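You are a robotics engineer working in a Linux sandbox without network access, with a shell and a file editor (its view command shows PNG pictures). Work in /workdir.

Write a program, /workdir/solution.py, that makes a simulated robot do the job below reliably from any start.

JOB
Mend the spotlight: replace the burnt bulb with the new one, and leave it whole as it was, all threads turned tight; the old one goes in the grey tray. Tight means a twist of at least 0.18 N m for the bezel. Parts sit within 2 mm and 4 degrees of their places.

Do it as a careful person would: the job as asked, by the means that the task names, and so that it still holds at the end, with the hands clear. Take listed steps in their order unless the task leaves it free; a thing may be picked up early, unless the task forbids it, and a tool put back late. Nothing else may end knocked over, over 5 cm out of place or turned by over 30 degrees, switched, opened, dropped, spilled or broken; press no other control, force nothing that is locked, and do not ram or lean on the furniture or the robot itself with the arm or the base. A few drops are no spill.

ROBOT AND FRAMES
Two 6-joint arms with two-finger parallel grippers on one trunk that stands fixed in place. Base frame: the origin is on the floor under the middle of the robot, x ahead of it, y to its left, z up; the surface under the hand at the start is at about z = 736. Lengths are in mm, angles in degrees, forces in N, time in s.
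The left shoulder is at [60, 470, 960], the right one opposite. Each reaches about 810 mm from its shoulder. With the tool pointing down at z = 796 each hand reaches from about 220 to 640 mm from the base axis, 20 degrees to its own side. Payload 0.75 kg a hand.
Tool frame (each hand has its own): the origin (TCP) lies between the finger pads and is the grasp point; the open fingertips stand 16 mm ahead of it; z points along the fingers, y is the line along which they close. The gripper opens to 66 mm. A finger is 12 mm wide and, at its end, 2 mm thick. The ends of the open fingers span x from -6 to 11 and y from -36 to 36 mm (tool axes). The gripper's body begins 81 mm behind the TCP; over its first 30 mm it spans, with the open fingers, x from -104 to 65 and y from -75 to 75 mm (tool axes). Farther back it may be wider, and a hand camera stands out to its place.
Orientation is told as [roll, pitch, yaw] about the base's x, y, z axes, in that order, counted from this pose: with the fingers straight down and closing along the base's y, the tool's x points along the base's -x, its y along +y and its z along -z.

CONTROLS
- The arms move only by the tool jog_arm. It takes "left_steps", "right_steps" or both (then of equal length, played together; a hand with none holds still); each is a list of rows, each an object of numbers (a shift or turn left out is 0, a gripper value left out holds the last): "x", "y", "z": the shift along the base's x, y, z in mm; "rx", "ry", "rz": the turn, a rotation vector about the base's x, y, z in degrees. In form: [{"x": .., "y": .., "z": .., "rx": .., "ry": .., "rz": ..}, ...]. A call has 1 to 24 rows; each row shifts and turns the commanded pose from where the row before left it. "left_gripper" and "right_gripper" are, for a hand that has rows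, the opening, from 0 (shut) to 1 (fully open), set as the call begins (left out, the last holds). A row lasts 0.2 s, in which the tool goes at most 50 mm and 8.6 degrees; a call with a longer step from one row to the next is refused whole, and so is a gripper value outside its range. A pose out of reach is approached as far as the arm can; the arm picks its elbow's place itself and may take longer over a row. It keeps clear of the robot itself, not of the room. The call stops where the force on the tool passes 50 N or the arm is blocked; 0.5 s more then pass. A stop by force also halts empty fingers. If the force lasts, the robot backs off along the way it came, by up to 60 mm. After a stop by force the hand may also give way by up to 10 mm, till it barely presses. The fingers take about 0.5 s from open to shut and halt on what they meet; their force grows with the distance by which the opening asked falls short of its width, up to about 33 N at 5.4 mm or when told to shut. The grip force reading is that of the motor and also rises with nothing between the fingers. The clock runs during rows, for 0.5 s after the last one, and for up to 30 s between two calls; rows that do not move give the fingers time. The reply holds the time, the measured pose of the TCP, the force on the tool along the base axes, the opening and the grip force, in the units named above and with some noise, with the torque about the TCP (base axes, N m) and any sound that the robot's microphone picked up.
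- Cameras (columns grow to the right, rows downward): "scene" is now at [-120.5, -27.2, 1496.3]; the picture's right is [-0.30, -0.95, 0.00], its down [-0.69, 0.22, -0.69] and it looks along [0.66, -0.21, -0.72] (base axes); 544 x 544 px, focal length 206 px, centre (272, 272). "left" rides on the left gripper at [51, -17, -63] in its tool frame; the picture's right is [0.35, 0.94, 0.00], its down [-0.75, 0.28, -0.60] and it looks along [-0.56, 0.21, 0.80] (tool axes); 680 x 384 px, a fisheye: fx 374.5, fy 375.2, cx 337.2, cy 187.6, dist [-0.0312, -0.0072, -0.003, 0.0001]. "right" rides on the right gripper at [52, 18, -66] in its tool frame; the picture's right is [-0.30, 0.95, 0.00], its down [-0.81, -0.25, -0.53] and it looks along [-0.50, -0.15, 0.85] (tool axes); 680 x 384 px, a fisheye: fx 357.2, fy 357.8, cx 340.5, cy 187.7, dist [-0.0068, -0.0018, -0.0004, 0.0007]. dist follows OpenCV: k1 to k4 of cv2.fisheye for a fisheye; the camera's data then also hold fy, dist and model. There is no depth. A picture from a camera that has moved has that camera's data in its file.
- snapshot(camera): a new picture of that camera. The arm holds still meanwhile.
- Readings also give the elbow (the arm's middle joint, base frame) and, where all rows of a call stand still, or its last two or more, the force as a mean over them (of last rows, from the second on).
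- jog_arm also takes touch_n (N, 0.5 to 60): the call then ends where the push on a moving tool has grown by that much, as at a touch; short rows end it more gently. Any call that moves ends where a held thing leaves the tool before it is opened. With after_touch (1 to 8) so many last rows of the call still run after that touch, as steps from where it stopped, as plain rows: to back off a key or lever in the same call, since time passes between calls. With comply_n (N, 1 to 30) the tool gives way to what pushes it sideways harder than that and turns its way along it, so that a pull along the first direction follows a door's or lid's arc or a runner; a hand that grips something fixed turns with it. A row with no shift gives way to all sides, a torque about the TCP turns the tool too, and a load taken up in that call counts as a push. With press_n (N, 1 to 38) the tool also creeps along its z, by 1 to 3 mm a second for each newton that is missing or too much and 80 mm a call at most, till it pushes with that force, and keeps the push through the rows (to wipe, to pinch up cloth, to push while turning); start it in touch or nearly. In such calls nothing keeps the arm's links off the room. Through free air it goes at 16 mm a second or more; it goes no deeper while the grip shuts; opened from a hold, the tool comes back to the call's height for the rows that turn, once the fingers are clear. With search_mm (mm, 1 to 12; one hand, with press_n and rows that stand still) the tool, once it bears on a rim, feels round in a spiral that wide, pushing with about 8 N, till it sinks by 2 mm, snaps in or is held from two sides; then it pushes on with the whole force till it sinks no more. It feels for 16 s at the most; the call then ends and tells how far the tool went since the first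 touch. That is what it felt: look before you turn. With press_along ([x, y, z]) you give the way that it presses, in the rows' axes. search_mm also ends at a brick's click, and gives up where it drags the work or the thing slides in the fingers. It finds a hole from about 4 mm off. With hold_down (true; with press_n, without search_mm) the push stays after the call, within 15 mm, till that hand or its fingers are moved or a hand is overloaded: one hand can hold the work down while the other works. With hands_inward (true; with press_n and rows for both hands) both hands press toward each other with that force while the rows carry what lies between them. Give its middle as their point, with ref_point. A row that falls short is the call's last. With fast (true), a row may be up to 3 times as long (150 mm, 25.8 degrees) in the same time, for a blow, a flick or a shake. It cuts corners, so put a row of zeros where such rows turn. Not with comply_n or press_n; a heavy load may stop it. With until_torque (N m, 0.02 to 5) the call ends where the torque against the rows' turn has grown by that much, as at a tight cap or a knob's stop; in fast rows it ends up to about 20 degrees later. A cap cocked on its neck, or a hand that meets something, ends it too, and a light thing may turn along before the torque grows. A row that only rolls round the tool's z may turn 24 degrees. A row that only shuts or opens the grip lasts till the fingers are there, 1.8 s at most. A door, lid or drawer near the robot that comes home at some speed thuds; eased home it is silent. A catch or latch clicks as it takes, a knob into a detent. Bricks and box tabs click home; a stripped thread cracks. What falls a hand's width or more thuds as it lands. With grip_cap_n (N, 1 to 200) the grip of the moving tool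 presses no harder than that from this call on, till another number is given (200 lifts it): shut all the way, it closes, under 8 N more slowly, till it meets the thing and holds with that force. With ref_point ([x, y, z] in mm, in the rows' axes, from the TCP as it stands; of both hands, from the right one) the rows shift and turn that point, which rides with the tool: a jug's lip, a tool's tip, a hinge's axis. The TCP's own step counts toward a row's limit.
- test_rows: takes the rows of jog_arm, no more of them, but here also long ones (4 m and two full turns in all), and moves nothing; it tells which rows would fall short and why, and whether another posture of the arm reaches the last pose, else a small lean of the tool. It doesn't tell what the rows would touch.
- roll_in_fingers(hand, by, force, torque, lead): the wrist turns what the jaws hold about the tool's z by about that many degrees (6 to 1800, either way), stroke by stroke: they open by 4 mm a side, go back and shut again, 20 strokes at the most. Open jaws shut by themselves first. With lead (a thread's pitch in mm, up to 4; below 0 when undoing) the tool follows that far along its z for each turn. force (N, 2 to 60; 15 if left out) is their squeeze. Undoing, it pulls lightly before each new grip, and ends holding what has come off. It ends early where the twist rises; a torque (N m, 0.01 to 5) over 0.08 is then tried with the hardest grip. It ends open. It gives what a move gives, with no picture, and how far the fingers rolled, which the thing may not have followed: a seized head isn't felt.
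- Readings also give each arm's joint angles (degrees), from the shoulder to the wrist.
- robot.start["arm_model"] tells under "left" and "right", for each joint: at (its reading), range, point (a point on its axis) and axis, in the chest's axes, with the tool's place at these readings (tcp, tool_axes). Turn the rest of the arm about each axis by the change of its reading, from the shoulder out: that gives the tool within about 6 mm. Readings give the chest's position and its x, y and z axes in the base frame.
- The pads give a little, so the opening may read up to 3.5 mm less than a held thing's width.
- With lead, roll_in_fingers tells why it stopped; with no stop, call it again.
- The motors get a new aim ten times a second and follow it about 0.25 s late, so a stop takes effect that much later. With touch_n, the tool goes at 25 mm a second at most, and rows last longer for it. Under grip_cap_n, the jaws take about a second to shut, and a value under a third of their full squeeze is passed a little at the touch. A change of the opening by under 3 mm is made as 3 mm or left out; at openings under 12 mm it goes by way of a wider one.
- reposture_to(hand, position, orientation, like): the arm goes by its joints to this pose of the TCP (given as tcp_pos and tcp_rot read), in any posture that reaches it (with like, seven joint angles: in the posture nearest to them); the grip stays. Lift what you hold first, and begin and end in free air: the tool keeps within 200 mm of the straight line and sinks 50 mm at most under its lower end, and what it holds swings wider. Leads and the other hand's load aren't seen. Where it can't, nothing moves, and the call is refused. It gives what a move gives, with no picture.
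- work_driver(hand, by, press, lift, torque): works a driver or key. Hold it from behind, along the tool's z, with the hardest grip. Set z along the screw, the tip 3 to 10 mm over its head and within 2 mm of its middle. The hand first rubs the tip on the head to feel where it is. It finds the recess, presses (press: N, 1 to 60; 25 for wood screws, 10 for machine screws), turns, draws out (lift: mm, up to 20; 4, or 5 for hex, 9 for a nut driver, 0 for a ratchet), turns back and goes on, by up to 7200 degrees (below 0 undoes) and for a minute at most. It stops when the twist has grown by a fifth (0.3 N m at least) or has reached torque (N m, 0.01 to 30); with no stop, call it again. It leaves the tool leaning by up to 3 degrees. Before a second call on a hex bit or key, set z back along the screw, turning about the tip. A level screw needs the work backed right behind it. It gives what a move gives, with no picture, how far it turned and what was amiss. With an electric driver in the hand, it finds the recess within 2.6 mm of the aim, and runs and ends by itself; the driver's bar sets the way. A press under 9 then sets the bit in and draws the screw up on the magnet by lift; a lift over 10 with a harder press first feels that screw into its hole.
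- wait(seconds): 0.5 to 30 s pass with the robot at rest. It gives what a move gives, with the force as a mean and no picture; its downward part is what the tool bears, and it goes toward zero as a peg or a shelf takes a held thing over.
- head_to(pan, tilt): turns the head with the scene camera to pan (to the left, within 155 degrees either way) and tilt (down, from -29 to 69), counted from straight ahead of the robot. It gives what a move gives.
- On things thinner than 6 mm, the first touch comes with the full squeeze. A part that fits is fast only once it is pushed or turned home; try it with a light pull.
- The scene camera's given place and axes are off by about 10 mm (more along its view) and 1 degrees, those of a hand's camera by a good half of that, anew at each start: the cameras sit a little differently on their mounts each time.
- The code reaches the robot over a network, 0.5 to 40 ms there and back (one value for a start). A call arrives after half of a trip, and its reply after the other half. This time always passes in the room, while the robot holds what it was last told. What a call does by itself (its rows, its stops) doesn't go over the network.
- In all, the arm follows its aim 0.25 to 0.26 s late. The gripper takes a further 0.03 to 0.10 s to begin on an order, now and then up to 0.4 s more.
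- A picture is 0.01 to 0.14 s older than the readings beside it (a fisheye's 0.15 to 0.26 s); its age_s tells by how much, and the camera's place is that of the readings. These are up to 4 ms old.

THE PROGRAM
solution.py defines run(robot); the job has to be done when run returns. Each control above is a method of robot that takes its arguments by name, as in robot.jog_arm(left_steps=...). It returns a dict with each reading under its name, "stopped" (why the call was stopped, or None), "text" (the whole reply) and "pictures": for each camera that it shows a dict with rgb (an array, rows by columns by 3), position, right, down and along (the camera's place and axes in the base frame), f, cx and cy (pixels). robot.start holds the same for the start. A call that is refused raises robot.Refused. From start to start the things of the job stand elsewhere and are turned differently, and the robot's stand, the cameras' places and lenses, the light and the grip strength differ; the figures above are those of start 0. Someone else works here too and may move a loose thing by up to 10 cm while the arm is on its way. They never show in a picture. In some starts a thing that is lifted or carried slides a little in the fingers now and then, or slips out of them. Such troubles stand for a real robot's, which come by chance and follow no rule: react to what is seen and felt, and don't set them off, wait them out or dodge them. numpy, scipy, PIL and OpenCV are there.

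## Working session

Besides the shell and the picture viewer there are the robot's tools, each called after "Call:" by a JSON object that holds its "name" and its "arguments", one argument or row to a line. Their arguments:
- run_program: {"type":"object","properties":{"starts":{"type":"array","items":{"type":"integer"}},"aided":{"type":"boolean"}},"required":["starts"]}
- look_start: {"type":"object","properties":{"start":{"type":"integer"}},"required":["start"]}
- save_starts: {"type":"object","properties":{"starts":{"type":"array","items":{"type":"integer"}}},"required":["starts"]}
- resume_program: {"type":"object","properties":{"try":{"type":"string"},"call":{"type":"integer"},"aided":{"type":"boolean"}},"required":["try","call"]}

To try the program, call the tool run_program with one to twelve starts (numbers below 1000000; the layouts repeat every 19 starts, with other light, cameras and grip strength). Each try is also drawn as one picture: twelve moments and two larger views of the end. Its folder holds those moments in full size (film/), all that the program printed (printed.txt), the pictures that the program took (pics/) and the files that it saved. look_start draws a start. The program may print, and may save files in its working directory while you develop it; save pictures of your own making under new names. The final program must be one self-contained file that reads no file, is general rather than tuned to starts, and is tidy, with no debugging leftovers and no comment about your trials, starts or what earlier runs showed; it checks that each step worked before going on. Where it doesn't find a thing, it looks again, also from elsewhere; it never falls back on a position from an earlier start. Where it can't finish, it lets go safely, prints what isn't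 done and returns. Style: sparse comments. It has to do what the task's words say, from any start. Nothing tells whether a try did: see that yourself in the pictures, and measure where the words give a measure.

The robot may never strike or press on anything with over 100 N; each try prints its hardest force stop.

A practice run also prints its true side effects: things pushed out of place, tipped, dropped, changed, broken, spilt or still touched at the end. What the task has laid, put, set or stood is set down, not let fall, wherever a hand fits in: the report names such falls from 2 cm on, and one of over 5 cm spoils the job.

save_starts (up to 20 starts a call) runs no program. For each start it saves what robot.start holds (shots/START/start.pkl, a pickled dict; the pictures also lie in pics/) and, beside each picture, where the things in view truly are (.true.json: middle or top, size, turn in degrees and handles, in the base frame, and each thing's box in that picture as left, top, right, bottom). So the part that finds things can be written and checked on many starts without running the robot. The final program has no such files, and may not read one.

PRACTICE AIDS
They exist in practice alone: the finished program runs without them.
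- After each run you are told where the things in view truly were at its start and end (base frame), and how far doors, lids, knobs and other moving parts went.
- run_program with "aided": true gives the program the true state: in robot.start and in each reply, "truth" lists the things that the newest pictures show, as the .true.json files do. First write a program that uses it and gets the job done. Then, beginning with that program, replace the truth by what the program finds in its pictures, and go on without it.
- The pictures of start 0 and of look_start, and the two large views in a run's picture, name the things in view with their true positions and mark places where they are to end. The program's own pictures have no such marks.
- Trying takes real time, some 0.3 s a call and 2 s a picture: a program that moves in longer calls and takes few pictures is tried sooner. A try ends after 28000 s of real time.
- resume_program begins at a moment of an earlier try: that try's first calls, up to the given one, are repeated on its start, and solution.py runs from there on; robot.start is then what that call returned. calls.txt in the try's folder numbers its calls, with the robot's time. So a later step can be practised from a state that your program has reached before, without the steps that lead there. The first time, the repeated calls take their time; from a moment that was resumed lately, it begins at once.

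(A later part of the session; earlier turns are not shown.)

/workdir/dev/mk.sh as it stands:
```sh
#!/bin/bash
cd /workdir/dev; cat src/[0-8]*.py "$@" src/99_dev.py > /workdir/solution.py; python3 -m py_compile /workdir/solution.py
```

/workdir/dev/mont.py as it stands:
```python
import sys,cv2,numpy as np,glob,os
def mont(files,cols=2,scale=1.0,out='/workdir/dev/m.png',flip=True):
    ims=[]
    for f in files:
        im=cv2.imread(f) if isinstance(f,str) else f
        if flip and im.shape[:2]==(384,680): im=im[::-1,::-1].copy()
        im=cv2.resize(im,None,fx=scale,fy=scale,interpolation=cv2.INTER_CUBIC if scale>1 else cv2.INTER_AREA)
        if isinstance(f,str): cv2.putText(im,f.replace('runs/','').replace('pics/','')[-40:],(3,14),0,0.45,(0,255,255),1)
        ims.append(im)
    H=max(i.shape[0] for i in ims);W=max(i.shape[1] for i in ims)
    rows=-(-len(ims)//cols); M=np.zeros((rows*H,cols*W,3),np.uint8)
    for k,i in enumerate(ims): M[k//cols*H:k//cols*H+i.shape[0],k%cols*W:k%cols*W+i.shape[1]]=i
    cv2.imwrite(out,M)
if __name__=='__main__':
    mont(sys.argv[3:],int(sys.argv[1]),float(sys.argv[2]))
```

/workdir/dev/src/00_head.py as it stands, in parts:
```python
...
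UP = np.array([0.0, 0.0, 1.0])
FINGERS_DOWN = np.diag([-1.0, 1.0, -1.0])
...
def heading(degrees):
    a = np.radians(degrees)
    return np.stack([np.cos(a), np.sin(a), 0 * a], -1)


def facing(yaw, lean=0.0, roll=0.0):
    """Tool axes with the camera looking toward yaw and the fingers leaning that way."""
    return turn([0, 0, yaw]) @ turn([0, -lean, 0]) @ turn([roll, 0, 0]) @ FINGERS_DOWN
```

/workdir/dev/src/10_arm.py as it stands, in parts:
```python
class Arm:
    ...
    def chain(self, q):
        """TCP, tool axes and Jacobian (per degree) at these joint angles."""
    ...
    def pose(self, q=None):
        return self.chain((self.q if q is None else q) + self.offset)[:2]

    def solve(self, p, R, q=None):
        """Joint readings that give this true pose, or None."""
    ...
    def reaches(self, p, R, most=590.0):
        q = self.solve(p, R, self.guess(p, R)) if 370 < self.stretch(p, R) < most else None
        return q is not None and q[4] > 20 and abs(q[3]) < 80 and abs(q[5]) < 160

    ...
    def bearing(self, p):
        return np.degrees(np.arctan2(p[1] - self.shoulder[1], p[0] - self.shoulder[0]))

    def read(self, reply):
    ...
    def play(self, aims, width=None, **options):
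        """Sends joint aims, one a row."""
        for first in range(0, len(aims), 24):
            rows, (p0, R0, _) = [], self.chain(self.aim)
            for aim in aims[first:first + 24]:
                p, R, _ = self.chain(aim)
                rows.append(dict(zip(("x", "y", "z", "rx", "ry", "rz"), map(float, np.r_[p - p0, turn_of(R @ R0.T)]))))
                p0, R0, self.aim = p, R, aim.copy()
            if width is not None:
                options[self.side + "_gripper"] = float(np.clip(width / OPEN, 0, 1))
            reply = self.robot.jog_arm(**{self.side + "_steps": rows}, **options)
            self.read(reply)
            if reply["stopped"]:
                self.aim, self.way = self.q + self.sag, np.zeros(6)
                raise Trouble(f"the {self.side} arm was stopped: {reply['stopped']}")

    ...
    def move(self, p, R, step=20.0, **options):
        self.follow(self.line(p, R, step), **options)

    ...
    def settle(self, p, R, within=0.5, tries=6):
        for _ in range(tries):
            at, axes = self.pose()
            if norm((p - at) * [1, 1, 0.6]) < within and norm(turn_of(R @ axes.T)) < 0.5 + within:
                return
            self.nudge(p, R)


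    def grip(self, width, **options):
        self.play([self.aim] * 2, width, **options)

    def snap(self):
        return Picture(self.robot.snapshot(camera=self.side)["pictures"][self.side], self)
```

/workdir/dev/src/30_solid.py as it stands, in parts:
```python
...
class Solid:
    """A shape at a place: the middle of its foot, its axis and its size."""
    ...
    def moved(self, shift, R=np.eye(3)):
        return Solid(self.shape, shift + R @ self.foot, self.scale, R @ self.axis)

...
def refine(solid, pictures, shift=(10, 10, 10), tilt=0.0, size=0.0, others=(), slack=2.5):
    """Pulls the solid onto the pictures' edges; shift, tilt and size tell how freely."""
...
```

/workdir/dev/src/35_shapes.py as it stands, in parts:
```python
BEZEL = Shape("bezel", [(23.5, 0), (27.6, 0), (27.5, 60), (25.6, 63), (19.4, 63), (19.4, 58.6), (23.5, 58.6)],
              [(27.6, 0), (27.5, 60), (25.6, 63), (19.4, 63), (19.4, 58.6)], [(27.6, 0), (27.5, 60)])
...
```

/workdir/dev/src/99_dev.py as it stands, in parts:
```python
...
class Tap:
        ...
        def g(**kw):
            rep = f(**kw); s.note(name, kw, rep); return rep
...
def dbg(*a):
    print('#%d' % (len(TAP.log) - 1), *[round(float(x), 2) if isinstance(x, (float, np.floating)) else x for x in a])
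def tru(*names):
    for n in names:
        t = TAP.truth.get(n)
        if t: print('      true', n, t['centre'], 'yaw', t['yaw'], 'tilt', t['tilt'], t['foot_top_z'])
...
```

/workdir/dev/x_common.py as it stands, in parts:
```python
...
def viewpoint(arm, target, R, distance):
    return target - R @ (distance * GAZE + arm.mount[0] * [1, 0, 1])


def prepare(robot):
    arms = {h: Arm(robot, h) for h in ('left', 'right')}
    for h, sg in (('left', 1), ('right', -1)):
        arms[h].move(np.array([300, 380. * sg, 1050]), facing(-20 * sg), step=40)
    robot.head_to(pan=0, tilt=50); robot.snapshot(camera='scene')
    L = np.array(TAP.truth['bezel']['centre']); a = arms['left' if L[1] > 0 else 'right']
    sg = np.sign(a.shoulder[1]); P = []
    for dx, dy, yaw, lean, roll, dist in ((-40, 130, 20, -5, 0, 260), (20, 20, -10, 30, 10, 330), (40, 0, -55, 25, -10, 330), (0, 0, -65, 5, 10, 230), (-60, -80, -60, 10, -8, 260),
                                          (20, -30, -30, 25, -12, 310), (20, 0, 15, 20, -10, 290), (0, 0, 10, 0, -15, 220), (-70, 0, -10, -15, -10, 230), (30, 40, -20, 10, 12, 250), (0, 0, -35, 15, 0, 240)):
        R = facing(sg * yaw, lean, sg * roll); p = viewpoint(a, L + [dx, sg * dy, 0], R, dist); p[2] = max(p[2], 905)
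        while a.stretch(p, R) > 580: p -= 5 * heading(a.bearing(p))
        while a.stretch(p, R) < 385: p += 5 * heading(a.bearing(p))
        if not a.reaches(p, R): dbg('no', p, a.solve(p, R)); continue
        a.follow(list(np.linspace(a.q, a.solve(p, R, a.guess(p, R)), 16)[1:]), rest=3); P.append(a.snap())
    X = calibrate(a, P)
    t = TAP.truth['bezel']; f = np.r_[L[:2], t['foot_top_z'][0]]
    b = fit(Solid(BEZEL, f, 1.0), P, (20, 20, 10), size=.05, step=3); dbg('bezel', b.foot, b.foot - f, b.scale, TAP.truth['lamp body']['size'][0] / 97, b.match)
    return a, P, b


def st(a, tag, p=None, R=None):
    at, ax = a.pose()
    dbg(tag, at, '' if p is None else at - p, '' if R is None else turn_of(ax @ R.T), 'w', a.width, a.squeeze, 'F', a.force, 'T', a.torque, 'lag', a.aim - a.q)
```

```bash
cd /workdir; head -75 runs/010_start16/printed.txt | cut -c1-200; grep -E "at \[|true bezel" runs/010_start16/printed.txt | paste - - | cut -c1-150
```

```text
#26 fingers [ 0.21  3.31 -1.91  0.31 -0.02 -0.49] 0.79 0.45
#26 calib [-0.    0.8  -0.2   2.29  1.16  0.07  0.05  3.61 -1.83  0.39  0.06 -0.35] sd [0.15 0.11 0.03 0.07 0.21 0.15 0.29 0.21] 1176 956.0 0.34
#26 bezel [458.8  122.66 775.13] [-8.2  -6.34 -5.87] 0.96 0.97 0.81
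#30 near [ 0.31 -0.22  0.07] 0.78
#34 over [458.79 122.19 856.08] [-0.33 -0.26  0.29] [ 0.22  0.23 -0.04] w 66.0 0.0 F [-15.3  14.2   0.2] T [-0.23 -0.4  -0.04] lag [ 0.36  0.86 -1.66 -1.1   0.63  0.4 ]
#35 down [458.79 122.91 831.74] [-0.33  0.46  0.95] [ 0.36  0.09 -0.32] w 66.0 0.1 F [ 1.3 -2.5  5.4] T [0.27 0.31 0.01] lag [ 0.15  0.98 -1.12 -0.88  0.29  0.59]
#41 set [459.06 122.65 831.5 ] [-0.06  0.21  0.71] [0.33 0.63 0.05] w 66.0 0.0 F [-5.7  6.   3.5] T [ 0.28  0.26 -0.01] lag [ 0.25  0.6  -0.98 -0.71 -0.07  0.31]
#43 at [ 0.32 -0.05 -0.03] 0.74
      true bezel [467.0, 129.0, 811.0] yaw -80.0 tilt 0 [781.0, 842.0]
      true lamp body [467.0, 129.0, 771.0] yaw -80.0 tilt 0 [752.0, 790.0]
#48 back [458.82 122.5  831.06] [-0.29  0.05  0.27] [-0.28  0.03 -0.05] w 66.0 0.0 F [ 8.9 -8.5 -5.7] T [-0.17 -0.39 -0.07] lag [ 0.43 -2.22  0.14 -1.35 -1.09  1.01]
#49 shut [458.42 122.79 831.08] [-0.7   0.35  0.29] [-0.16  0.14 -0.06] w 52.0 32.6 F [ 1.9 -1.2 -2.8] T [-0.5  -0.27  0.  ] lag [ 0.42 -2.22  0.16 -1.34 -1.26  1.01]
#50 turn [458.82 122.53 831.12] [-0.3   0.08  0.33] [-0.06 -0.16 -1.65] w 52.0 32.8 F [-2.4  3.3  6.4] T [ 0.12  0.44 -0.39] lag [ 0.35  0.53 -0.25 -1.24 -0.85  2.56]
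#51 turn [459.54 123.11 830.91] [ 0.42  0.67 -0.88] [ 0.33 -1.66 -0.42] w 52.0 33.0 F [-0.3 -0.6  9.2] T [ 0.49  0.02 -0.07] lag [-0.22  1.03 -1.44  0.34  0.71  0.43]
#52 open [459.53 123.12 830.91] [ 0.41  0.67 -0.88] [ 0.3  -1.62  0.34] w 66.0 0.1 F [ 1.1 -1.   4.3] T [0.28 0.31 0.05] lag [-0.2   1.02 -1.42  0.3   0.68 -0.3 ]
#54 at [0.21 0.17 0.52] 0.72
      true bezel [467.0, 129.0, 812.0] yaw 40.0 tilt 0 [782.0, 842.0]
      true lamp body [467.0, 129.0, 771.0] yaw -79.0 tilt 0 [752.0, 790.0]
#56 back [459.76 123.05 831.37] [0.43 0.44 0.06] [0.47 0.49 0.04] w 66.0 0.1 F [-14.1  13.4   0.1] T [-0.35 -0.26  0.  ] lag [ 0.51  0.09 -0.59 -1.23 -0.66  0.86]
#57 shut [459.75 122.55 831.86] [ 0.42 -0.06  0.55] [0.72 0.58 0.06] w 51.5 33.4 F [0.6 1.2 1.9] T [0.08 0.24 0.  ] lag [ 0.42 -0.12 -0.11 -1.09 -1.18  0.71]
#58 turn [459.01 123.17 831.67] [-0.32  0.56  0.36] [-0.01  0.16 -0.46] w 51.5 33.4 F [ 6.  -5.9 -7.1] T [ 0.03 -0.06 -0.13] lag [ 0.36 -2.26 -0.36 -1.17 -0.87  1.43]
#59 turn [458.94 123.69 832.91] [-0.38  1.07  0.6 ] [ 0.49 -1.62 -0.3 ] w 51.5 33.2 F [ 10.9 -10.2  -5.4] T [0.31 0.5  0.  ] lag [ 0.   -1.44 -2.17  0.31  0.94  0.11]
#60 open [459.97 122.19 834.79] [ 0.64 -0.43  2.48] [ 0.03 -1.97 -0.15] w 65.5 0.0 F [ 5.4 -4.5 -7. ] T [ 0.01 -0.16 -0.05] lag [-0.   -1.24 -2.16  0.19  1.31 -0.01]
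#62 at [0.85 0.14 1.11] 0.72
      true bezel [468.0, 129.0, 813.0] yaw 160.0 tilt 0 [782.0, 843.0]
      true lamp body [468.0, 129.0, 771.0] yaw -80.0 tilt 0 [752.0, 790.0]
#68 back [459.69 123.2  831.35] [-0.28  0.61 -0.55] [-0.01  0.03 -0.07] w 65.5 0.1 F [ 17.7 -15.6  -3. ] T [0.36 0.24 0.04] lag [ 0.29 -2.19  0.   -0.97 -1.03  0.74]
#69 shut [459.6  123.19 831.36] [-0.37  0.61 -0.55] [-0.05  0.08 -0.15] w 51.2 33.2 F [ 6.5 -5.8 -1.2] T [-0.07 -0.26 -0.03] lag [ 0.31 -2.19 -0.01 -1.03 -1.04  0.85]
#70 turn [459.49 123.2  831.34] [-0.47  0.62 -0.56] [ 0.07  0.   -0.45] w 51.2 32.8 F [-1.2  1.7  5.9] T [ 0.13  0.19 -0.07] lag [ 0.46  0.46 -0.47 -1.12 -0.67  1.3 ]
#71 turn [459.04 122.79 831.93] [-0.93  0.2  -0.97] [ 0.33 -1.47 -0.55] w 51.2 33.1 F [ 0.3 -0.4 10.3] T [ 0.58  0.3  -0.07] lag [-0.04  1.21 -1.79  0.32  0.93  0.43]
#72 open [458.93 122.89 832.03] [-1.03  0.31 -0.88] [ 0.38 -1.47 -0.52] w 66.0 0.1 F [-1.8  2.6 -0.7] T [-0.16 -0.3  -0.05] lag [-0.05  1.23 -1.8   0.36  0.89  0.37]
#74 at [0.73 0.12 1.74] 0.72
      true bezel [468.0, 129.0, 813.0] yaw -81.0 tilt 0 [783.0, 844.0]
      true lamp body [468.0, 129.0, 771.0] yaw -80.0 tilt 0 [752.0, 790.0]
#79 back [460.09 122.87 832.46] [ 0.24  0.31 -0.08] [0.   0.15 0.15] w 66.0 0.1 F [ 18.3 -16.7  -3.4] T [ 0.34  0.28 -0.03] lag [ 0.25 -2.25  0.34 -0.83 -1.48  0.71]
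#80 shut [459.9  122.76 832.46] [ 0.05  0.2  -0.07] [-0.03  0.18  0.16] w 52.0 32.8 F [ 12.8 -12.5  -0.8] T [ 0.1  -0.08  0.  ] lag [ 0.24 -2.24  0.32 -0.88 -1.47  0.72]
#81 turn [459.33 123.07 832.65] [-0.52  0.5   0.11] [-0.12 -0.03 -0.61] w 52.0 32.9 F [ 11.6 -10.8   0.4] T [ 0.16 -0.06 -0.12] lag [ 0.41 -2.   -0.09 -1.13 -1.16  1.45]
#82 turn [459.16 122.97 832.74] [-0.69  0.41 -0.8 ] [ 0.22 -1.54 -0.53] w 52.0 32.4 F [ 2.6 -2.3 10. ] T [ 0.46  0.03 -0.02] lag [-0.08  1.24 -1.93  0.42  0.88  0.38]
#83 open [459.05 122.96 832.83] [-0.8  0.4 -0.7] [ 0.23 -1.52 -0.48] w 65.8 0.1 F [-3.2  2.1 -1.5] T [-0.18 -0.3  -0.04] lag [-0.09  1.25 -1.93  0.41  0.86  0.32]
#85 at [ 0.52 -0.09  2.37] 0.73
      true bezel [468.0, 129.0, 814.0] yaw 39.0 tilt 0 [783.0, 844.0]
      true lamp body [468.0, 129.0, 771.0] yaw -80.0 tilt 0 [752.0, 790.0]
#89 back [459.91 122.68 833.82] [0.27 0.32 0.66] [ 0.04 -0.07 -0.08] w 65.8 0.1 F [ 18.9 -14.7  -3.4] T [0.23 0.43 0.02] lag [ 0.42 -2.1   0.16 -1.04 -1.42  0.78]
#90 shut [459.32 122.79 833.83] [-0.32  0.43  0.67] [-0.03 -0.12  0.02] w 51.7 33.0 F [ 6.4 -5.6 -0.7] T [-0.14 -0.39 -0.07] lag [ 0.39 -1.93 -0.15 -1.07 -1.19  0.67]
#91 turn [459.33 122.68 833.84] [-0.31  0.33  0.67] [-0.06 -0.13 -0.37] w 51.7 32.8 F [-9.9  7.9  4.8] T [ 0.2   0.02 -0.06] lag [ 0.39  0.66 -0.91 -0.93 -0.66  1.12]
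#92 turn [458.86 122.58 833.81] [-0.78  0.22 -0.35] [ 0.35 -1.62 -0.12] w 51.5 32.3 F [-1.  -0.1  8.7] T [ 0.4   0.4  -0.05] lag [-0.32  1.26 -2.22  0.47  0.92 -0.19]
#93 open [459.66 122.94 833.54] [ 0.02  0.59 -0.62] [ 0.09 -1.51  0.23] w 65.5 0.2 F [-6.7  4.8  3.4] T [ 0.29  0.16 -0.03] lag [-0.13  1.22 -2.21  0.17  1.03 -0.23]
#95 at [ 0.64 -0.06  3.31] 0.71
      true bezel [468.0, 129.0, 815.0] yaw 159.0 tilt 0 [784.0, 845.0]
      true lamp body [468.0, 129.0, 771.0] yaw -79.0 tilt 0 [752.0, 790.0]
#99 back [459.31 122.36 834.63] [-0.46 -0.02  0.53] [ 0.25  0.07 -0.2 ] w 65.5 0.2 F [ 19.  -15.3  -3.7] T [0.22 0.41 0.04] lag [ 0.39 -2.15  0.04 -1.18 -1.41  0.85]
#100 shut [459.01 122.58 834.52] [-0.75  0.2   0.42] [ 0.15 -0.07 -0.2 ] w 51.2 32.8 F [ 5.  -5.  -0.8] T [-0.02 -0.25  0.  ] lag [ 0.38 -1.96 -0.34 -1.16 -1.05  0.83]
#101 turn [459.13 122.76 834.53] [-0.64  0.38  0.43] [ 0.08 -0.02 -0.65] w 51.2 33.4 F [-8.5  6.3  5.6] T [ 0.41  0.11 -0.17] lag [ 0.24  0.7  -1.01 -0.96 -0.78  1.35]
#102 turn [459.45 122.97 835.09] [-0.31  0.59 -0.01] [ 0.4  -1.74 -0.72] w 51.2 32.8 F [-11.2   7.9   5. ] T [ 0.47 -0.26 -0.1 ] lag [-0.23  1.43 -2.48  0.51  1.04  0.41]
#103 open [459.28 122.45 835.01] [-0.49  0.07 -0.09] [ 0.17 -1.67 -0.07] w 66.0 0.0 F [-4.3  2.4  3.8] T [ 0.37  0.22 -0.01] lag [-0.21  1.45 -2.52  0.29  1.16 -0.14]
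#105 at [0.58 0.15 3.76] 0.72
      true bezel [468.0, 129.0, 815.0] yaw -81.0 tilt 0 [785.0, 846.0]
      true lamp body [468.0, 129.0, 771.0] yaw -80.0 tilt 0 [752.0, 790.0]
#106 back [459.68 122.83 833.28] [-0.01  0.24 -1.27] [0.28 0.53 0.09] w 66.0 0.1 F [-15.8  13.3  -0.5] T [-0.35 -0.22  0.08] lag [ 0.3   0.33 -0.87 -1.29 -0.62  0.53]
#107 shut [459.78 122.91 833.3 ] [ 0.08  0.32 -1.25] [ 0.41  0.65 -0.02] w 52.0 32.8 F [-2.   0.1  2.9] T [0.09 0.37 0.02] lag [ 0.31  0.19 -0.61 -1.27 -0.92  0.64]
#108 turn [459.09 122.95 833.67] [-0.6   0.36 -0.88] [ 0.24  0.35 -0.5 ] w 52.0 32.4 F [ 17.8 -16.7  -4.5] T [ 0.44  0.55 -0.04] lag [ 0.47 -2.4  -0.12 -1.28 -1.22  1.22]
#109 turn [457.86 123.06 834.66] [-1.83  0.47 -0.89] [ 0.25 -1.47 -0.41] w 52.0 32.9 F [ 16.7 -15.5  -3.8] T [0.36 0.62 0.01] lag [-0.07 -1.19 -2.39  0.02  1.19  0.12]
#110 open [458.86 122.95 836.32] [-0.84  0.36  0.77] [ 0.27 -1.64 -0.04] w 65.8 0.1 F [ 3.2 -3.1 -6. ] T [-0.15  0.05  0.05] lag [-0.06 -1.15 -2.13  0.16  1.   -0.29]
#112 at [0.26 0.08 4.27] 0.72
      true bezel [467.0, 129.0, 816.0] yaw 38.0 tilt 0 [785.0, 846.0]
      true lamp body [467.0, 129.0, 771.0] yaw -80.0 tilt 0 [752.0, 790.0]
#114 back [458.88 122.59 835.03] [-0.5   0.06 -0.02] [ 0.26  0.82 -0.28] w 65.8 0.0 F [-10.9   8.8   1.8] T [ 0.07 -0.03  0.02] lag [ 0.31  0.24 -0.55 -1.12 -1.19  0.79]
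#115 shut [459.18 122.39 835.02] [-0.2  -0.13 -0.04] [ 0.21  0.73 -0.29] w 51.7 32.4 F [ 3.5 -4.4  6.4] T [0.62 0.57 0.04] lag [ 0.31  0.24 -0.55 -1.1  -1.1   0.79]
#116 turn [458.54 122.63 835.58] [-0.84  0.1   0.53] [-0.23  0.17 -0.38] w 51.7 33.0 F [ 6.1 -5.4 -5.7] T [-0.03  0.03 -0.1 ] lag [ 0.53 -2.03 -0.47 -1.51 -0.99  1.38]
#117 turn [459.75 122.46 835.2 ] [ 0.36 -0.07 -0.86] [ 0.36 -1.64 -0.55] w 51.7 33.2 F [ 5.7 -5.3  9.5] T [ 0.62  0.3  -0.05] lag [-0.03  1.05 -2.26  0.25  1.08  0.36]
#118 open [460.16 122.06 835.38] [ 0.78 -0.47 -0.68] [ 0.24 -1.79 -0.21] w 65.8 0.1 F [ 0.7 -1.6  2.4] T [0.32 0.31 0.02] lag [-0.04  1.08 -2.28  0.27  1.26  0.01]
#120 at [ 0.78 -0.21  4.88] 0.72
      true bezel [468.0, 128.0, 816.0] yaw 158.0 tilt 0 [786.0, 847.0]
      true lamp body [468.0, 128.0, 771.0] yaw -80.0 tilt 0 [752.0, 790.0]
#127 back [458.73 122.26 835.44] [-1.17  0.02 -0.23] [-0.1  -0.08 -0.15] w 65.8 0.1 F [ 12.1 -10.9  -3.5] T [0.12 0.29 0.07] lag [ 0.54 -1.99 -0.3  -1.56 -1.04  1.29]
#43 at [ 0.32 -0.05 -0.03] 0.74	      true bezel [467.0, 129.0, 811.0] yaw -80.0 tilt 0 [781.0, 842.0]
#54 at [0.21 0.17 0.52] 0.72	      true bezel [467.0, 129.0, 812.0] yaw 40.0 tilt 0 [782.0, 842.0]
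#62 at [0.85 0.14 1.11] 0.72	      true bezel [468.0, 129.0, 813.0] yaw 160.0 tilt 0 [782.0, 843.0]
#74 at [0.73 0.12 1.74] 0.72	      true bezel [468.0, 129.0, 813.0] yaw -81.0 tilt 0 [783.0, 844.0]
#85 at [ 0.52 -0.09  2.37] 0.73	      true bezel [468.0, 129.0, 814.0] yaw 39.0 tilt 0 [783.0, 844.0]
#95 at [ 0.64 -0.06  3.31] 0.71	      true bezel [468.0, 129.0, 815.0] yaw 159.0 tilt 0 [784.0, 845.0]
#105 at [0.58 0.15 3.76] 0.72	      true bezel [468.0, 129.0, 815.0] yaw -81.0 tilt 0 [785.0, 846.0]
#112 at [0.26 0.08 4.27] 0.72	      true bezel [467.0, 129.0, 816.0] yaw 38.0 tilt 0 [785.0, 846.0]
#120 at [ 0.78 -0.21  4.88] 0.72	      true bezel [468.0, 128.0, 816.0] yaw 158.0 tilt 0 [786.0, 847.0]
#133 at [ 0.28 -0.12  5.4 ] 0.72	      true bezel [467.0, 129.0, 817.0] yaw -83.0 tilt 0 [786.0, 847.0]
#140 at [ 0.92 -0.21  5.53] 0.72	      true bezel [468.0, 128.0, 817.0] yaw 37.0 tilt 0 [786.0, 847.0]
#147 at [ 0.59 -0.36  5.43] 0.72	      true bezel [468.0, 128.0, 817.0] yaw 156.0 tilt 0 [786.0, 847.0]
#154 at [ 1.22 -0.68  5.72] 0.71	      true bezel [468.0, 128.0, 817.0] yaw -85.0 tilt 0 [786.0, 847.0]
```

View /workdir/runs/010_start16/film.png

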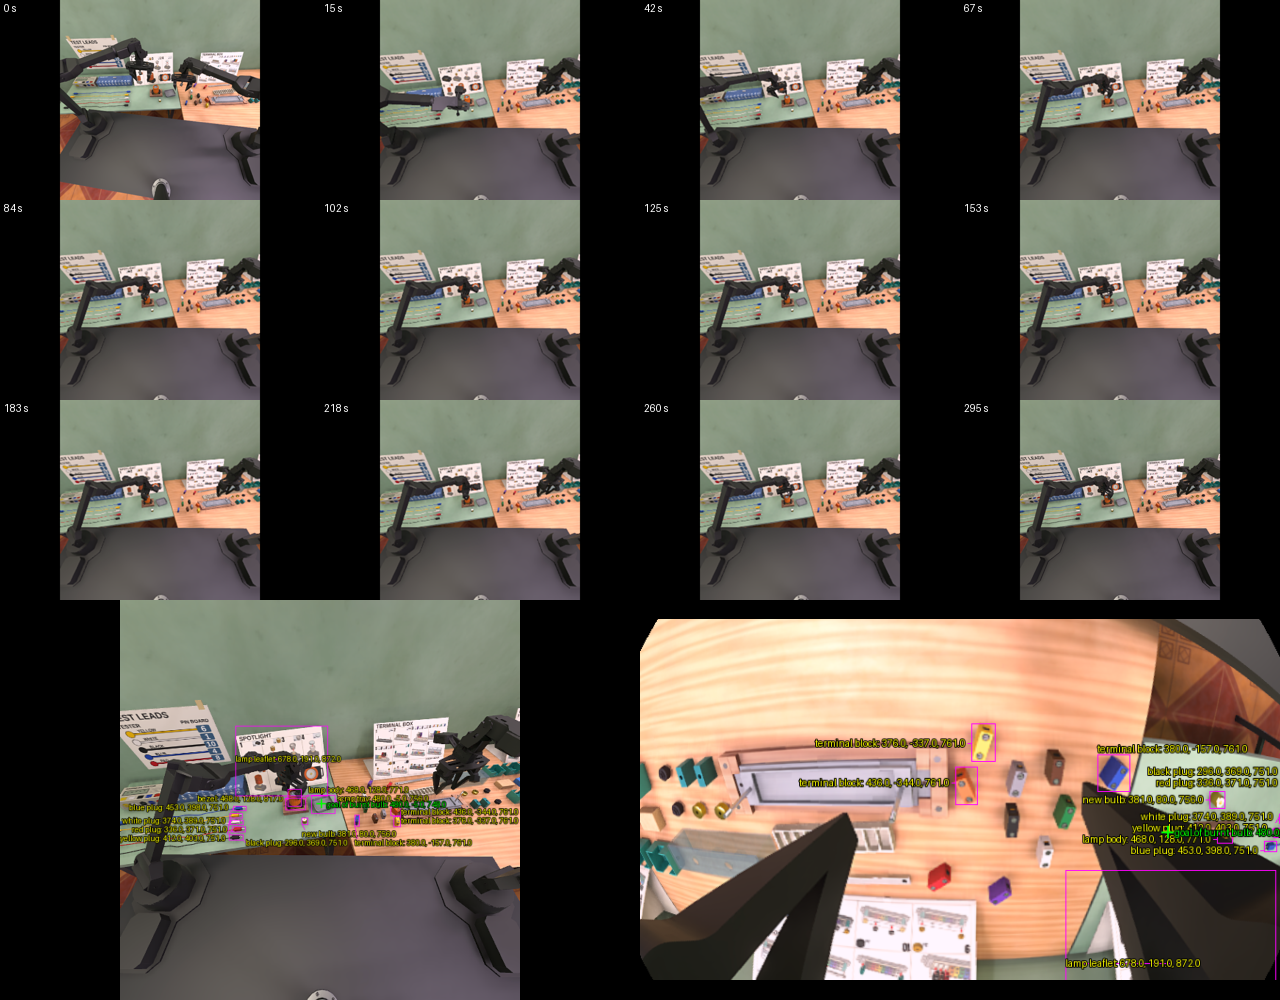

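```bash
cd /workdir/dev; python3 - <<'EOF'
s=open('src/10_arm.py').read()
s=s.replace("self.aim, self.way = self.q + self.sag, np.zeros(6)","self.aim, self.way = self.q.copy(), np.zeros(6)")
s+='''
    def reposture(self, q):
        """Goes to joint angles in a way that leaves the robot's commanded pose exactly known."""
        p, R, _ = self.chain(q)
        angles = Rotation.from_matrix(R @ FINGERS_DOWN).as_euler("xyz", degrees=True)
        self.read(self.robot.reposture_to(hand=self.side, position=p.tolist(), orientation=angles.tolist(), like=np.insert(q, 2, 0).tolist()))
        self.aim, self.way, self.sag = q.copy(), np.zeros(6), np.zeros(6)
'''
open('src/10_arm.py','w').write(s)
s=open('x_common.py').read()
s=s.replace("arms[h].move(np.array([300, 380. * sg, 1050]), facing(-20 * sg), step=40)","arms[h].reposture(arms[h].solve(np.array([300, 380. * sg, 1050]), facing(-20 * sg))); st(arms[h], 'parked')")
s=s.replace("rest=3); P.append(a.snap())","rest=3); P.append(a.snap()); st(a, 'view', p, R)")
s+='''

def orbit(a, c, n=8, dist=130, zmin=0):
    out = a.bearing(c); Q = []
    for yaw, lean in ((-70, 5), (-70, 25), (-25, 30), (0, 10), (0, -10), (30, 30), (70, 20), (70, 0))[:n]:
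        R = facing(out + yaw, lean); d = dist
        while viewpoint(a, c, R, d)[2] < zmin: d += 5
        p = viewpoint(a, c, R, d)
        if a.reaches(p, R): a.move(p, R, rest=3); Q.append(a.snap())
    return Q


def unscrew(a, b):
    out = a.bearing(b.foot); top = b.at(63); R = facing(out, 0)
    a.move(top + 50 * UP, R, rest=3); Q = [a.snap()]
    a.move(top + 22 * UP, R, step=8, rest=3); Q.append(a.snap())
    b = refine(b, Q, (3, 3, 3)); top = b.at(63); p = top - 5 * UP
    a.settle(top + 20 * UP, R); st(a, 'over', top + 20 * UP, R)
    a.move(p, R, step=5); st(a, 'down', p, R)
    for k in range(7):
        R0, R1 = facing(out - 85), facing(out + 85)
        a.move(p, R0); st(a, 'back', p, R0); a.settle(p, R0, 0.8)
        a.grip(0); p = p + 0.85 * UP
        a.move(p, R1, free=False); st(a, 'turn', p, R1)
        a.grip(66)
    a.move(p, R, rest=3); c = refine(b.moved(5.5 * UP), [a.snap()], (3, 3, 3)); dbg('at', c.foot - b.foot, c.match); tru('bezel', 'lamp body')
    return b, c
'''
open('x_common.py','w').write(s)
EOF
cat > x2.py <<'EOF'


def run(robot):
    a, P, b = prepare(robot); k = b.scale
    b, c = unscrew(a, b); table = b.foot[2] - 38.1 * k
    out = a.bearing(b.foot); R = facing(out, 15); p = c.at(63) - 5 * UP
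    a.move(p, R); a.settle(p, R); a.grip(0, rest=0) if 0 else a.grip(0); a.grip(0)
    def held(tag):
        a.play([a.aim] * 2); s = a.snap(); g = Solid(BEZEL, s.tcp + s.tool @ rel[0], k, s.tool @ rel[1]); f = refine(g, [s], (3, 3, 3), tilt=5)
        dbg(tag, f.foot, (f.foot - g.foot), f.axis * 57.3, f.match); st(a, tag); tru('bezel', 'reflector', 'lens')
    at, ax = a.pose(); rel = (c.foot - at) @ ax, UP @ ax
    held('gripped')
    for dz in (6, 15, 40, 75):
        a.move(p + dz * UP, R, step=4); held('up%d' % dz)
    spot = np.array([385, 205, table]); g = spot + p - c.foot
    a.move(np.r_[g[:2], p[2] + 75], R); held('over')
    a.move(g + 8 * UP, R, step=10); held('low')
    a.move(g - 2 * UP, R, step=2, free=False); held('down')
    a.grip(66); a.move(g + 50 * UP, R, step=6, rest=3); a.snap(); tru('bezel')
    a.move(g + 100 * UP, R)
    orbit(a, b.at(35), dist=140, zmin=b.at(63)[2] + 30); tru('reflector', 'lens', 'burnt bulb')
    for yaw in (-30, 20, 50):
        R = facing(out + yaw, 38); p = b.foot - 75 * heading(out + yaw) + 60 * UP
        if a.reaches(p, R) and yaw > 0: a.move(p + 40 * UP, R); a.move(p - 20 * UP, R, rest=3); a.snap(); a.move(p + 40 * UP, R)
EOF
./mk.sh x_common.py x2.py
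```

```text
(no output)
```

Call:
{"name": "run_program", "arguments": {
  "starts": [16],
  "aided": true
}}

```text
start 16: the program ran to its end; ended at 278 s after 141 calls; force stops 0; side effects: none; picture: runs/011_start16/film.png
truly, at the start (base frame, mm): new bulb middle [381.0, 80.0, 756.0], turned -139.0 degrees; reflector middle [467.0, 129.0, 813.0], turned -80.0 degrees; lens middle [467.0, 129.0, 831.0], turned -80.0 degrees; bezel middle [467.0, 129.0, 811.0], turned -80.0 degrees; grey tray top [480.0, -5.0, 748.0], turned -68.0 degrees; terminal block middle [380.0, -157.0, 761.0], turned -103.0 degrees; scrap tray middle [480.0, -5.0, 756.0], turned -68.0 degrees; terminal block middle [451.0, -205.0, 761.0], turned -90.0 degrees; terminal block middle [390.0, -241.0, 761.0], turned -80.0 degrees; terminal block middle [416.0, -284.0, 761.0], turned -90.0 degrees; terminal block middle [523.0, -210.0, 761.0], turned -81.0 degrees; lamp body middle [467.0, 129.0, 771.0], turned -80.0 degrees; terminal block middle [477.0, -274.0, 761.0], turned -80.0 degrees; terminal block middle [376.0, -337.0, 761.0], turned -95.0 degrees; terminal block middle [436.0, -344.0, 761.0], turned -56.0 degrees; black plug middle [296.0, 369.0, 751.0], turned -80.0 degrees
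truly, at the end (base frame, mm): new bulb middle [381.0, 80.0, 756.0], turned -139.0 degrees; reflector middle [468.0, 129.0, 813.0], turned -78.0 degrees; lens middle [468.0, 129.0, 831.0], turned -78.0 degrees; bezel middle [394.0, 210.0, 774.0], turned 29.0 degrees; burnt bulb middle [467.0, 129.0, 795.0], turned -78.0 degrees; grey tray top [480.0, -5.0, 748.0], turned -68.0 degrees; lamp body middle [467.0, 128.0, 771.0], turned -79.0 degrees; scrap tray middle [480.0, -5.0, 756.0], turned -68.0 degrees; red plug middle [336.0, 371.0, 751.0], turned -80.0 degrees; lamp leaflet middle [678.0, 191.0, 872.0], turned -76.0 degrees; terminal block middle [376.0, -337.0, 761.0], turned -95.0 degrees; terminal block middle [380.0, -157.0, 761.0], turned -103.0 degrees; black plug middle [296.0, 369.0, 751.0], turned -80.0 degrees; white plug middle [374.0, 389.0, 751.0], turned -80.0 degrees; terminal block middle [436.0, -344.0, 761.0], turned -56.0 degrees; yellow plug middle [412.0, 403.0, 751.0], turned -80.0 degrees
8.0 tilt 0 [798.0, 829.0]
      true lens [468.0, 129.0, 831.0] yaw -78.0 tilt 0 [823.0, 840.0]
#105 up40 [459.34 123.27 821.67] [-0.69  0.11  0.07] [ 1.24 -0.29 57.29] 0.82
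#105 up40 [460.22 122.95 877.52]   w 52.0 33.2 F [ 1.4 -0.6 -8.4] T [-0.33 -0.27 -0.01] lag [ 0.03 -2.79 -0.27 -0.33 -0.48  0.32]
      true bezel [467.0, 129.0, 856.0] yaw 30.0 tilt 1 [825.0, 887.0]
      true reflector [468.0, 129.0, 813.0] yaw -78.0 tilt 0 [798.0, 829.0]
      true lens [468.0, 129.0, 831.0] yaw -78.0 tilt 0 [823.0, 840.0]
#108 up75 [460.24 123.56 856.69] [-0.55  0.06  0.03] [ 0.72 -0.39 57.29] 0.84
#108 up75 [460.56 123.18 912.58]   w 52.0 32.9 F [ 1.   0.2 -9.4] T [-0.35 -0.22  0.01] lag [ 0.08 -2.71 -0.49  0.07 -0.22 -0.  ]
      true bezel [468.0, 130.0, 891.0] yaw 30.0 tilt 0 [861.0, 922.0]
      true reflector [468.0, 129.0, 813.0] yaw -78.0 tilt 0 [798.0, 829.0]
      true lens [468.0, 129.0, 831.0] yaw -78.0 tilt 0 [823.0, 840.0]
#111 over [385.84 204.25 861.53] [-0.45  0.04 -0.03] [ 0.48  0.14 57.3 ] 0.81
#111 over [385.88 204.42 917.48]   w 52.0 32.9 F [ 12.2 -10.1  -2.1] T [0.36 0.24 0.01] lag [-0.05 -2.25  0.38 -0.02 -0.74  0.14]
      true bezel [392.0, 210.0, 895.0] yaw 29.0 tilt 0 [864.0, 926.0]
      true reflector [468.0, 129.0, 813.0] yaw -78.0 tilt 0 [798.0, 829.0]
      true lens [468.0, 129.0, 831.0] yaw -78.0 tilt 0 [823.0, 840.0]
#114 low [383.3  205.2  746.45] [-0.46  0.2   0.09] [ 1.12 -0.52 57.29] 0.85
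#114 low [384.03 204.65 802.29]   w 52.0 33.3 F [ 1.5 -1.4  5.8] T [0.28 0.34 0.05] lag [ 0.01 -0.13  0.44 -0.07 -0.9   0.12]
      true bezel [391.0, 210.0, 780.0] yaw 29.0 tilt 1 [749.0, 811.0]
      true reflector [468.0, 129.0, 813.0] yaw -78.0 tilt 0 [798.0, 829.0]
      true lens [468.0, 129.0, 831.0] yaw -78.0 tilt 0 [823.0, 840.0]
#117 down [385.95 204.47 740.57] [-0.41  0.17  0.06] [ 0.64 -0.22 57.3 ] 0.85
#117 down [386.21 204.22 796.43]   w 52.0 32.7 F [-0.1 -1.  10.3] T [0.29 0.27 0.08] lag [-0.11  0.23  0.67 -0.21 -1.18  0.22]
      true bezel [394.0, 210.0, 774.0] yaw 29.0 tilt 0 [744.0, 805.0]
      true reflector [468.0, 129.0, 813.0] yaw -78.0 tilt 0 [798.0, 829.0]
      true lens [468.0, 129.0, 831.0] yaw -78.0 tilt 0 [823.0, 840.0]
      true bezel [394.0, 210.0, 774.0] yaw 29.0 tilt 0 [744.0, 805.0]
      true reflector [468.0, 129.0, 813.0] yaw -78.0 tilt 0 [798.0, 829.0]
      true lens [468.0, 129.0, 831.0] yaw -78.0 tilt 0 [823.0, 840.0]
      true burnt bulb [467.0, 129.0, 795.0] yaw -78.0 tilt 0 [782.0, 807.0]
cpu 6
```

```bash
cd /workdir; grep -v "true re\|true le" runs/011_start16/printed.txt | head -48 | cut -c1-190; python3 dev/mont.py 3 0.8 $(ls runs/011_start16/pics/*_left.png | tail -n 19 | sed -n '1p;2p;4p;5p;6p;8p;10p;11p;12p;13p;14p;15p;16p;17p;18p;19p')
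```

```text
#1 parked [ 302.    378.51 1044.2 ]   w 66.0 0.1 F [11.4 -5.4  5.7] T [0.24 0.35 0.03] lag [-0.22 -1.71  0.36  0.08 -0.44 -0.19]
#2 parked [ 303.3  -377.4  1044.31]   w 66.0 0.0 F [12.1  5.   3.7] T [ 0.23 -0.39 -0.06] lag [-0.28 -1.5   0.21 -0.    0.27 -0.5 ]
#6 view [368.69 239.61 966.69] [ -1.54   1.28 -11.5 ] [1.03 1.4  0.16] w 66.0 0.1 F [-8.9  7.1 -0.2] T [ 0.29  0.35 -0.11] lag [ 0.1   0.01 -0.85  0.17  0.01 -0.01]
#8 view [279.1  146.72 946.7 ] [0.01 0.18 1.32] [-0.03 -0.01  0.09] w 66.0 0.0 F [  5.3 -14.   -0.2] T [0.35 0.05 0.2 ] lag [ 0.11 -1.94  0.03 -0.18 -0.26  0.12]
#10 view [428.3  308.51 962.81] [-0.23  0.27  0.13] [ 0.27 -0.2  -0.05] w 66.0 0.0 F [-0.4 -1.8 -6.9] T [ 0.13 -0.21  0.08] lag [-0.21 -1.84 -0.65  0.44 -0.01 -0.34]
#12 view [415.1 184.4 931.3] [-0.54  0.85 -7.24] [ 0.49  0.88 -0.05] w 66.0 0.0 F [-10.5  11.   -2.1] T [-0.37 -0.23 -0.05] lag [ 0.18 -0.14 -0.69 -0.23  0.16  0.31]
#14 view [375.8  147.5  956.49] [ 0.03 -0.49  1.18] [-0.1  -0.08  0.14] w 66.0 0.0 F [ 2.3 -1.7 -7.8] T [-0.13 -0.39  0.05] lag [-0.12 -2.31 -0.57  0.14  0.16 -0.3 ]
#16 view [394.49 191.21 953.3 ] [-0.68 -0.15  3.09] [-0.18 -0.27 -0.12] w 66.0 0.0 F [ 12.8 -10.4   0. ] T [ 0.32  0.34 -0.17] lag [-0.16 -1.9  -0.1   0.15 -0.21  0.11]
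#18 view [336.9  122.2  948.51] [ 0.71 -0.06 -5.1 ] [0.62 0.3  0.02] w 66.0 0.1 F [-5.3 12.5 -2.1] T [-0.42 -0.02 -0.09] lag [ 0.11 -0.26 -0.48 -0.06  0.04  0.13]
#20 view [407.11 151.9  929.8 ] [-0.28  0.13 -3.54] [0.26 0.35 0.17] w 66.0 0.1 F [-12.6   8.9  -1.8] T [-0.14 -0.41  0.08] lag [-0.12 -0.35 -0.59  0.19  0.12 -0.37]
#22 view [378.7 156.6 954.4] [ 0.5   0.43 -0.78] [0.   0.16 0.08] w 66.0 0.0 F [-13.4  10.5  -3.7] T [-0.08 -0.39  0.14] lag [ 0.   -0.32 -0.53  0.1   0.05 -0.25]
#24 view [397.8 171.4 950.7] [ 0.56 -0.14  4.79] [-0.37 -0.37 -0.05] w 66.0 0.0 F [ 12.6 -12.3   0.7] T [0.21 0.34 0.1 ] lag [ 0.18 -2.37  0.17 -0.11 -0.32  0.15]
#26 view [384.11 185.79 936.51] [-1.13 -0.46  3.2 ] [ 0.01 -0.2   0.13] w 66.0 0.1 F [ 10.9 -12.5  -0.6] T [0.41 0.25 0.03] lag [-0.28 -2.17  0.19  0.44 -0.63 -0.71]
#26 fingers [ 0.21  3.31 -1.88  0.31 -0.02 -0.49] 0.79 0.5
#26 calib [ 0.    0.61 -0.18  2.27  1.15  0.04  0.02  3.72 -1.81  0.4   0.09 -0.31] sd [0.14 0.1  0.03 0.06 0.21 0.15 0.29 0.21] 1223 997.0 0.33
#26 bezel [459.11 122.43 776.76] [-7.89 -6.57 -4.24] 0.96 0.97 0.82
#31 over [459.77 122.34 857.18] [ 0.32 -0.02 -0.44] [0.08 0.05 0.  ] w 66.0 0.0 F [ 2.6 -1.   5.9] T [0.27 0.33 0.02] lag [ 0.06 -0.48  0.36  0.08 -0.5   0.08]
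#32 down [458.72 123.11 831.29] [-0.73  0.75 -1.33] [0.1  0.1  0.17] w 66.0 0.0 F [ 2.2 -1.7  5.2] T [0.29 0.35 0.03] lag [ 0.05 -0.28  0.04  0.33 -0.35 -0.09]
#33 back [459.23 122.2  830.99] [-0.22 -0.16 -1.63] [-0.01  0.16  0.06] w 66.0 0.1 F [-8.9  6.9  1.7] T [ 0.01 -0.19 -0.02] lag [ 0.06 -0.49 -0.42  0.2  -0.02 -0.23]
#37 turn [459.24 122.98 833.28] [-0.21  0.62 -0.19] [ 0.18  0.06 -0.52] w 52.0 32.7 F [ 5.2 -4.1 -6.3] T [-0.13  0.04 -0.1 ] lag [ 0.04 -2.89  0.14  0.05 -0.43  0.57]
#40 back [460.32 121.96 832.58] [ 0.87 -0.4  -0.89] [ 0.    0.16 -0.03] w 66.0 0.1 F [-1.   0.7  3.1] T [-0.03 -0.09  0.02] lag [-0.08 -0.66  0.01  0.08 -0.19 -0.09]
#49 turn [458.93 122.57 835.08] [-0.52  0.21  0.76] [ 0.1   0.03 -0.74] w 51.2 33.1 F [  2.2  -2.1 -11.2] T [-0.32 -0.31 -0.1 ] lag [ 0.04 -3.02 -0.37 -0.11 -0.09  0.9 ]
#52 back [461.16 121.78 835.71] [ 1.71 -0.59  1.39] [-0.31 -0.46 -0.12] w 66.0 0.0 F [-1.4  2.5  2.8] T [0.05 0.03 0.05] lag [ 0.14 -0.36 -0.37 -0.1   0.1   0.06]
#59 turn [458.36 123.25 836.38] [-1.09  0.89  1.21] [ 0.08  0.04 -0.37] w 52.0 33.1 F [ -3.9   3.1 -10.8] T [-0.22 -0.31 -0.16] lag [ 0.11 -2.61 -0.73 -0.09 -0.11  0.57]
#62 back [459.71 122.98 835.05] [ 0.26  0.62 -0.12] [ 0.21 -0.06 -0.02] w 66.0 0.1 F [-11.8  11.6   1.8] T [ 0.11 -0.09  0.01] lag [ 0.11 -0.4  -0.3   0.09 -0.33 -0.05]
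#65 turn [458.56 123.09 836.94] [-0.88  0.73  0.92] [-0.21  0.34 -0.52] w 51.2 32.9 F [ 17.6 -15.7  -4.6] T [ 0.34  0.15 -0.11] lag [ 0.06 -2.74  0.06 -0.13 -0.39  0.99]
#68 back [458.   123.59 832.51] [-1.44  1.23 -3.51] [0.37 0.29 0.09] w 66.0 0.0 F [ 4.6 -4.   4.1] T [0.21 0.36 0.06] lag [ 0.09 -0.6  -0.02  0.1  -0.23 -0.19]
#72 turn [458.95 123.29 837.74] [-0.5   0.93  0.87] [-0.19  0.37  0.15] w 52.0 32.6 F [ 7.2 -5.9 -5.6] T [-0.01  0.14 -0.07] lag [ 0.09 -2.94 -0.02 -0.06 -0.41  0.4 ]
#75 back [459.83 122.54 838.65] [0.38 0.18 1.78] [ 0.03 -0.12  0.04] w 65.8 0.1 F [ 7.9 -5.9 -6.2] T [-0.1   0.04  0.06] lag [ 0.1  -2.95  0.17  0.17 -0.37 -0.08]
#80 turn [459.85 123.49 839.1 ] [0.4  1.13 1.38] [ 0.17  0.21 -0.61] w 51.5 32.4 F [-6.9  5.3  6.7] T [ 0.56  0.07 -0.13] lag [ 0.03 -0.43 -0.09  0.18 -0.8   0.86]
#83 back [459.56 122.73 838.85] [0.11 0.37 1.13] [-0.07 -0.15  0.16] w 66.0 0.1 F [11.4 -8.3 -5.8] T [0.   0.12 0.06] lag [ 0.12 -2.78  0.04  0.08 -0.3  -0.26]
#86 turn [459.93 122.69 839.2 ] [0.48 0.32 0.63] [-0.01  0.28 -0.17] w 51.5 32.3 F [-2.   1.8  8.3] T [ 0.08  0.21 -0.02] lag [ 0.06 -0.42 -0.11  0.02 -0.62  0.4 ]
#89 at [ 0.59 -0.23  5.48] 0.76
      true bezel [468.0, 128.0, 817.0] yaw 29.0 tilt 0 [786.0, 847.0]
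      true lamp body [467.0, 128.0, 771.0] yaw -79.0 tilt 0 [752.0, 790.0]
#96 gripped [459.24 122.31 782.59] [-0.69  0.17  0.06] [ 0.75 -0.12 57.29] 0.83
#96 gripped [459.66 122.14 838.45]   w 52.0 32.9 F [ 7.5 -6.6  0.3] T [ 0.1  -0.08  0.  ] lag [ 0.1  -2.51  0.12 -0.19 -0.58  0.36]
      true bezel [467.0, 128.0, 817.0] yaw 29.0 tilt 0 [786.0, 847.0]
#99 up6 [460.42 121.34 788.73] [-0.68  0.16  0.11] [ 0.74 -0.05 57.3 ] 0.82
#99 up6 [460.84 121.23 844.54]   w 52.0 33.3 F [ 1.   0.3 -9.6] T [-0.34 -0.25  0.06] lag [-0.11 -2.73 -0.44  0.11 -0.1  -0.09]
      true bezel [468.0, 127.0, 823.0] yaw 30.0 tilt 0 [793.0, 854.0]
#102 up15 [459.21 121.67 798.56] [-0.72  0.15  0.08] [ 1.09 -0.17 57.29] 0.83
#102 up15 [459.97 121.45 854.4 ]   w 52.0 32.5 F [ 0.3 -1.5 -9.1] T [-0.22 -0.42 -0.02] lag [-0.11 -2.68 -0.26 -0.09 -0.4   0.13]
      true bezel [467.0, 128.0, 833.0] yaw 29.0 tilt 0 [802.0, 864.0]
#105 up40 [459.34 123.27 821.67] [-0.69  0.11  0.07] [ 1.24 -0.29 57.29] 0.82
#105 up40 [460.22 122.95 877.52]   w 52.0 33.2 F [ 1.4 -0.6 -8.4] T [-0.33 -0.27 -0.01] lag [ 0.03 -2.79 -0.27 -0.33 -0.48  0.32]
      true bezel [467.0, 129.0, 856.0] yaw 30.0 tilt 1 [825.0, 887.0]
#108 up75 [460.24 123.56 856.69] [-0.55  0.06  0.03] [ 0.72 -0.39 57.29] 0.84
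```

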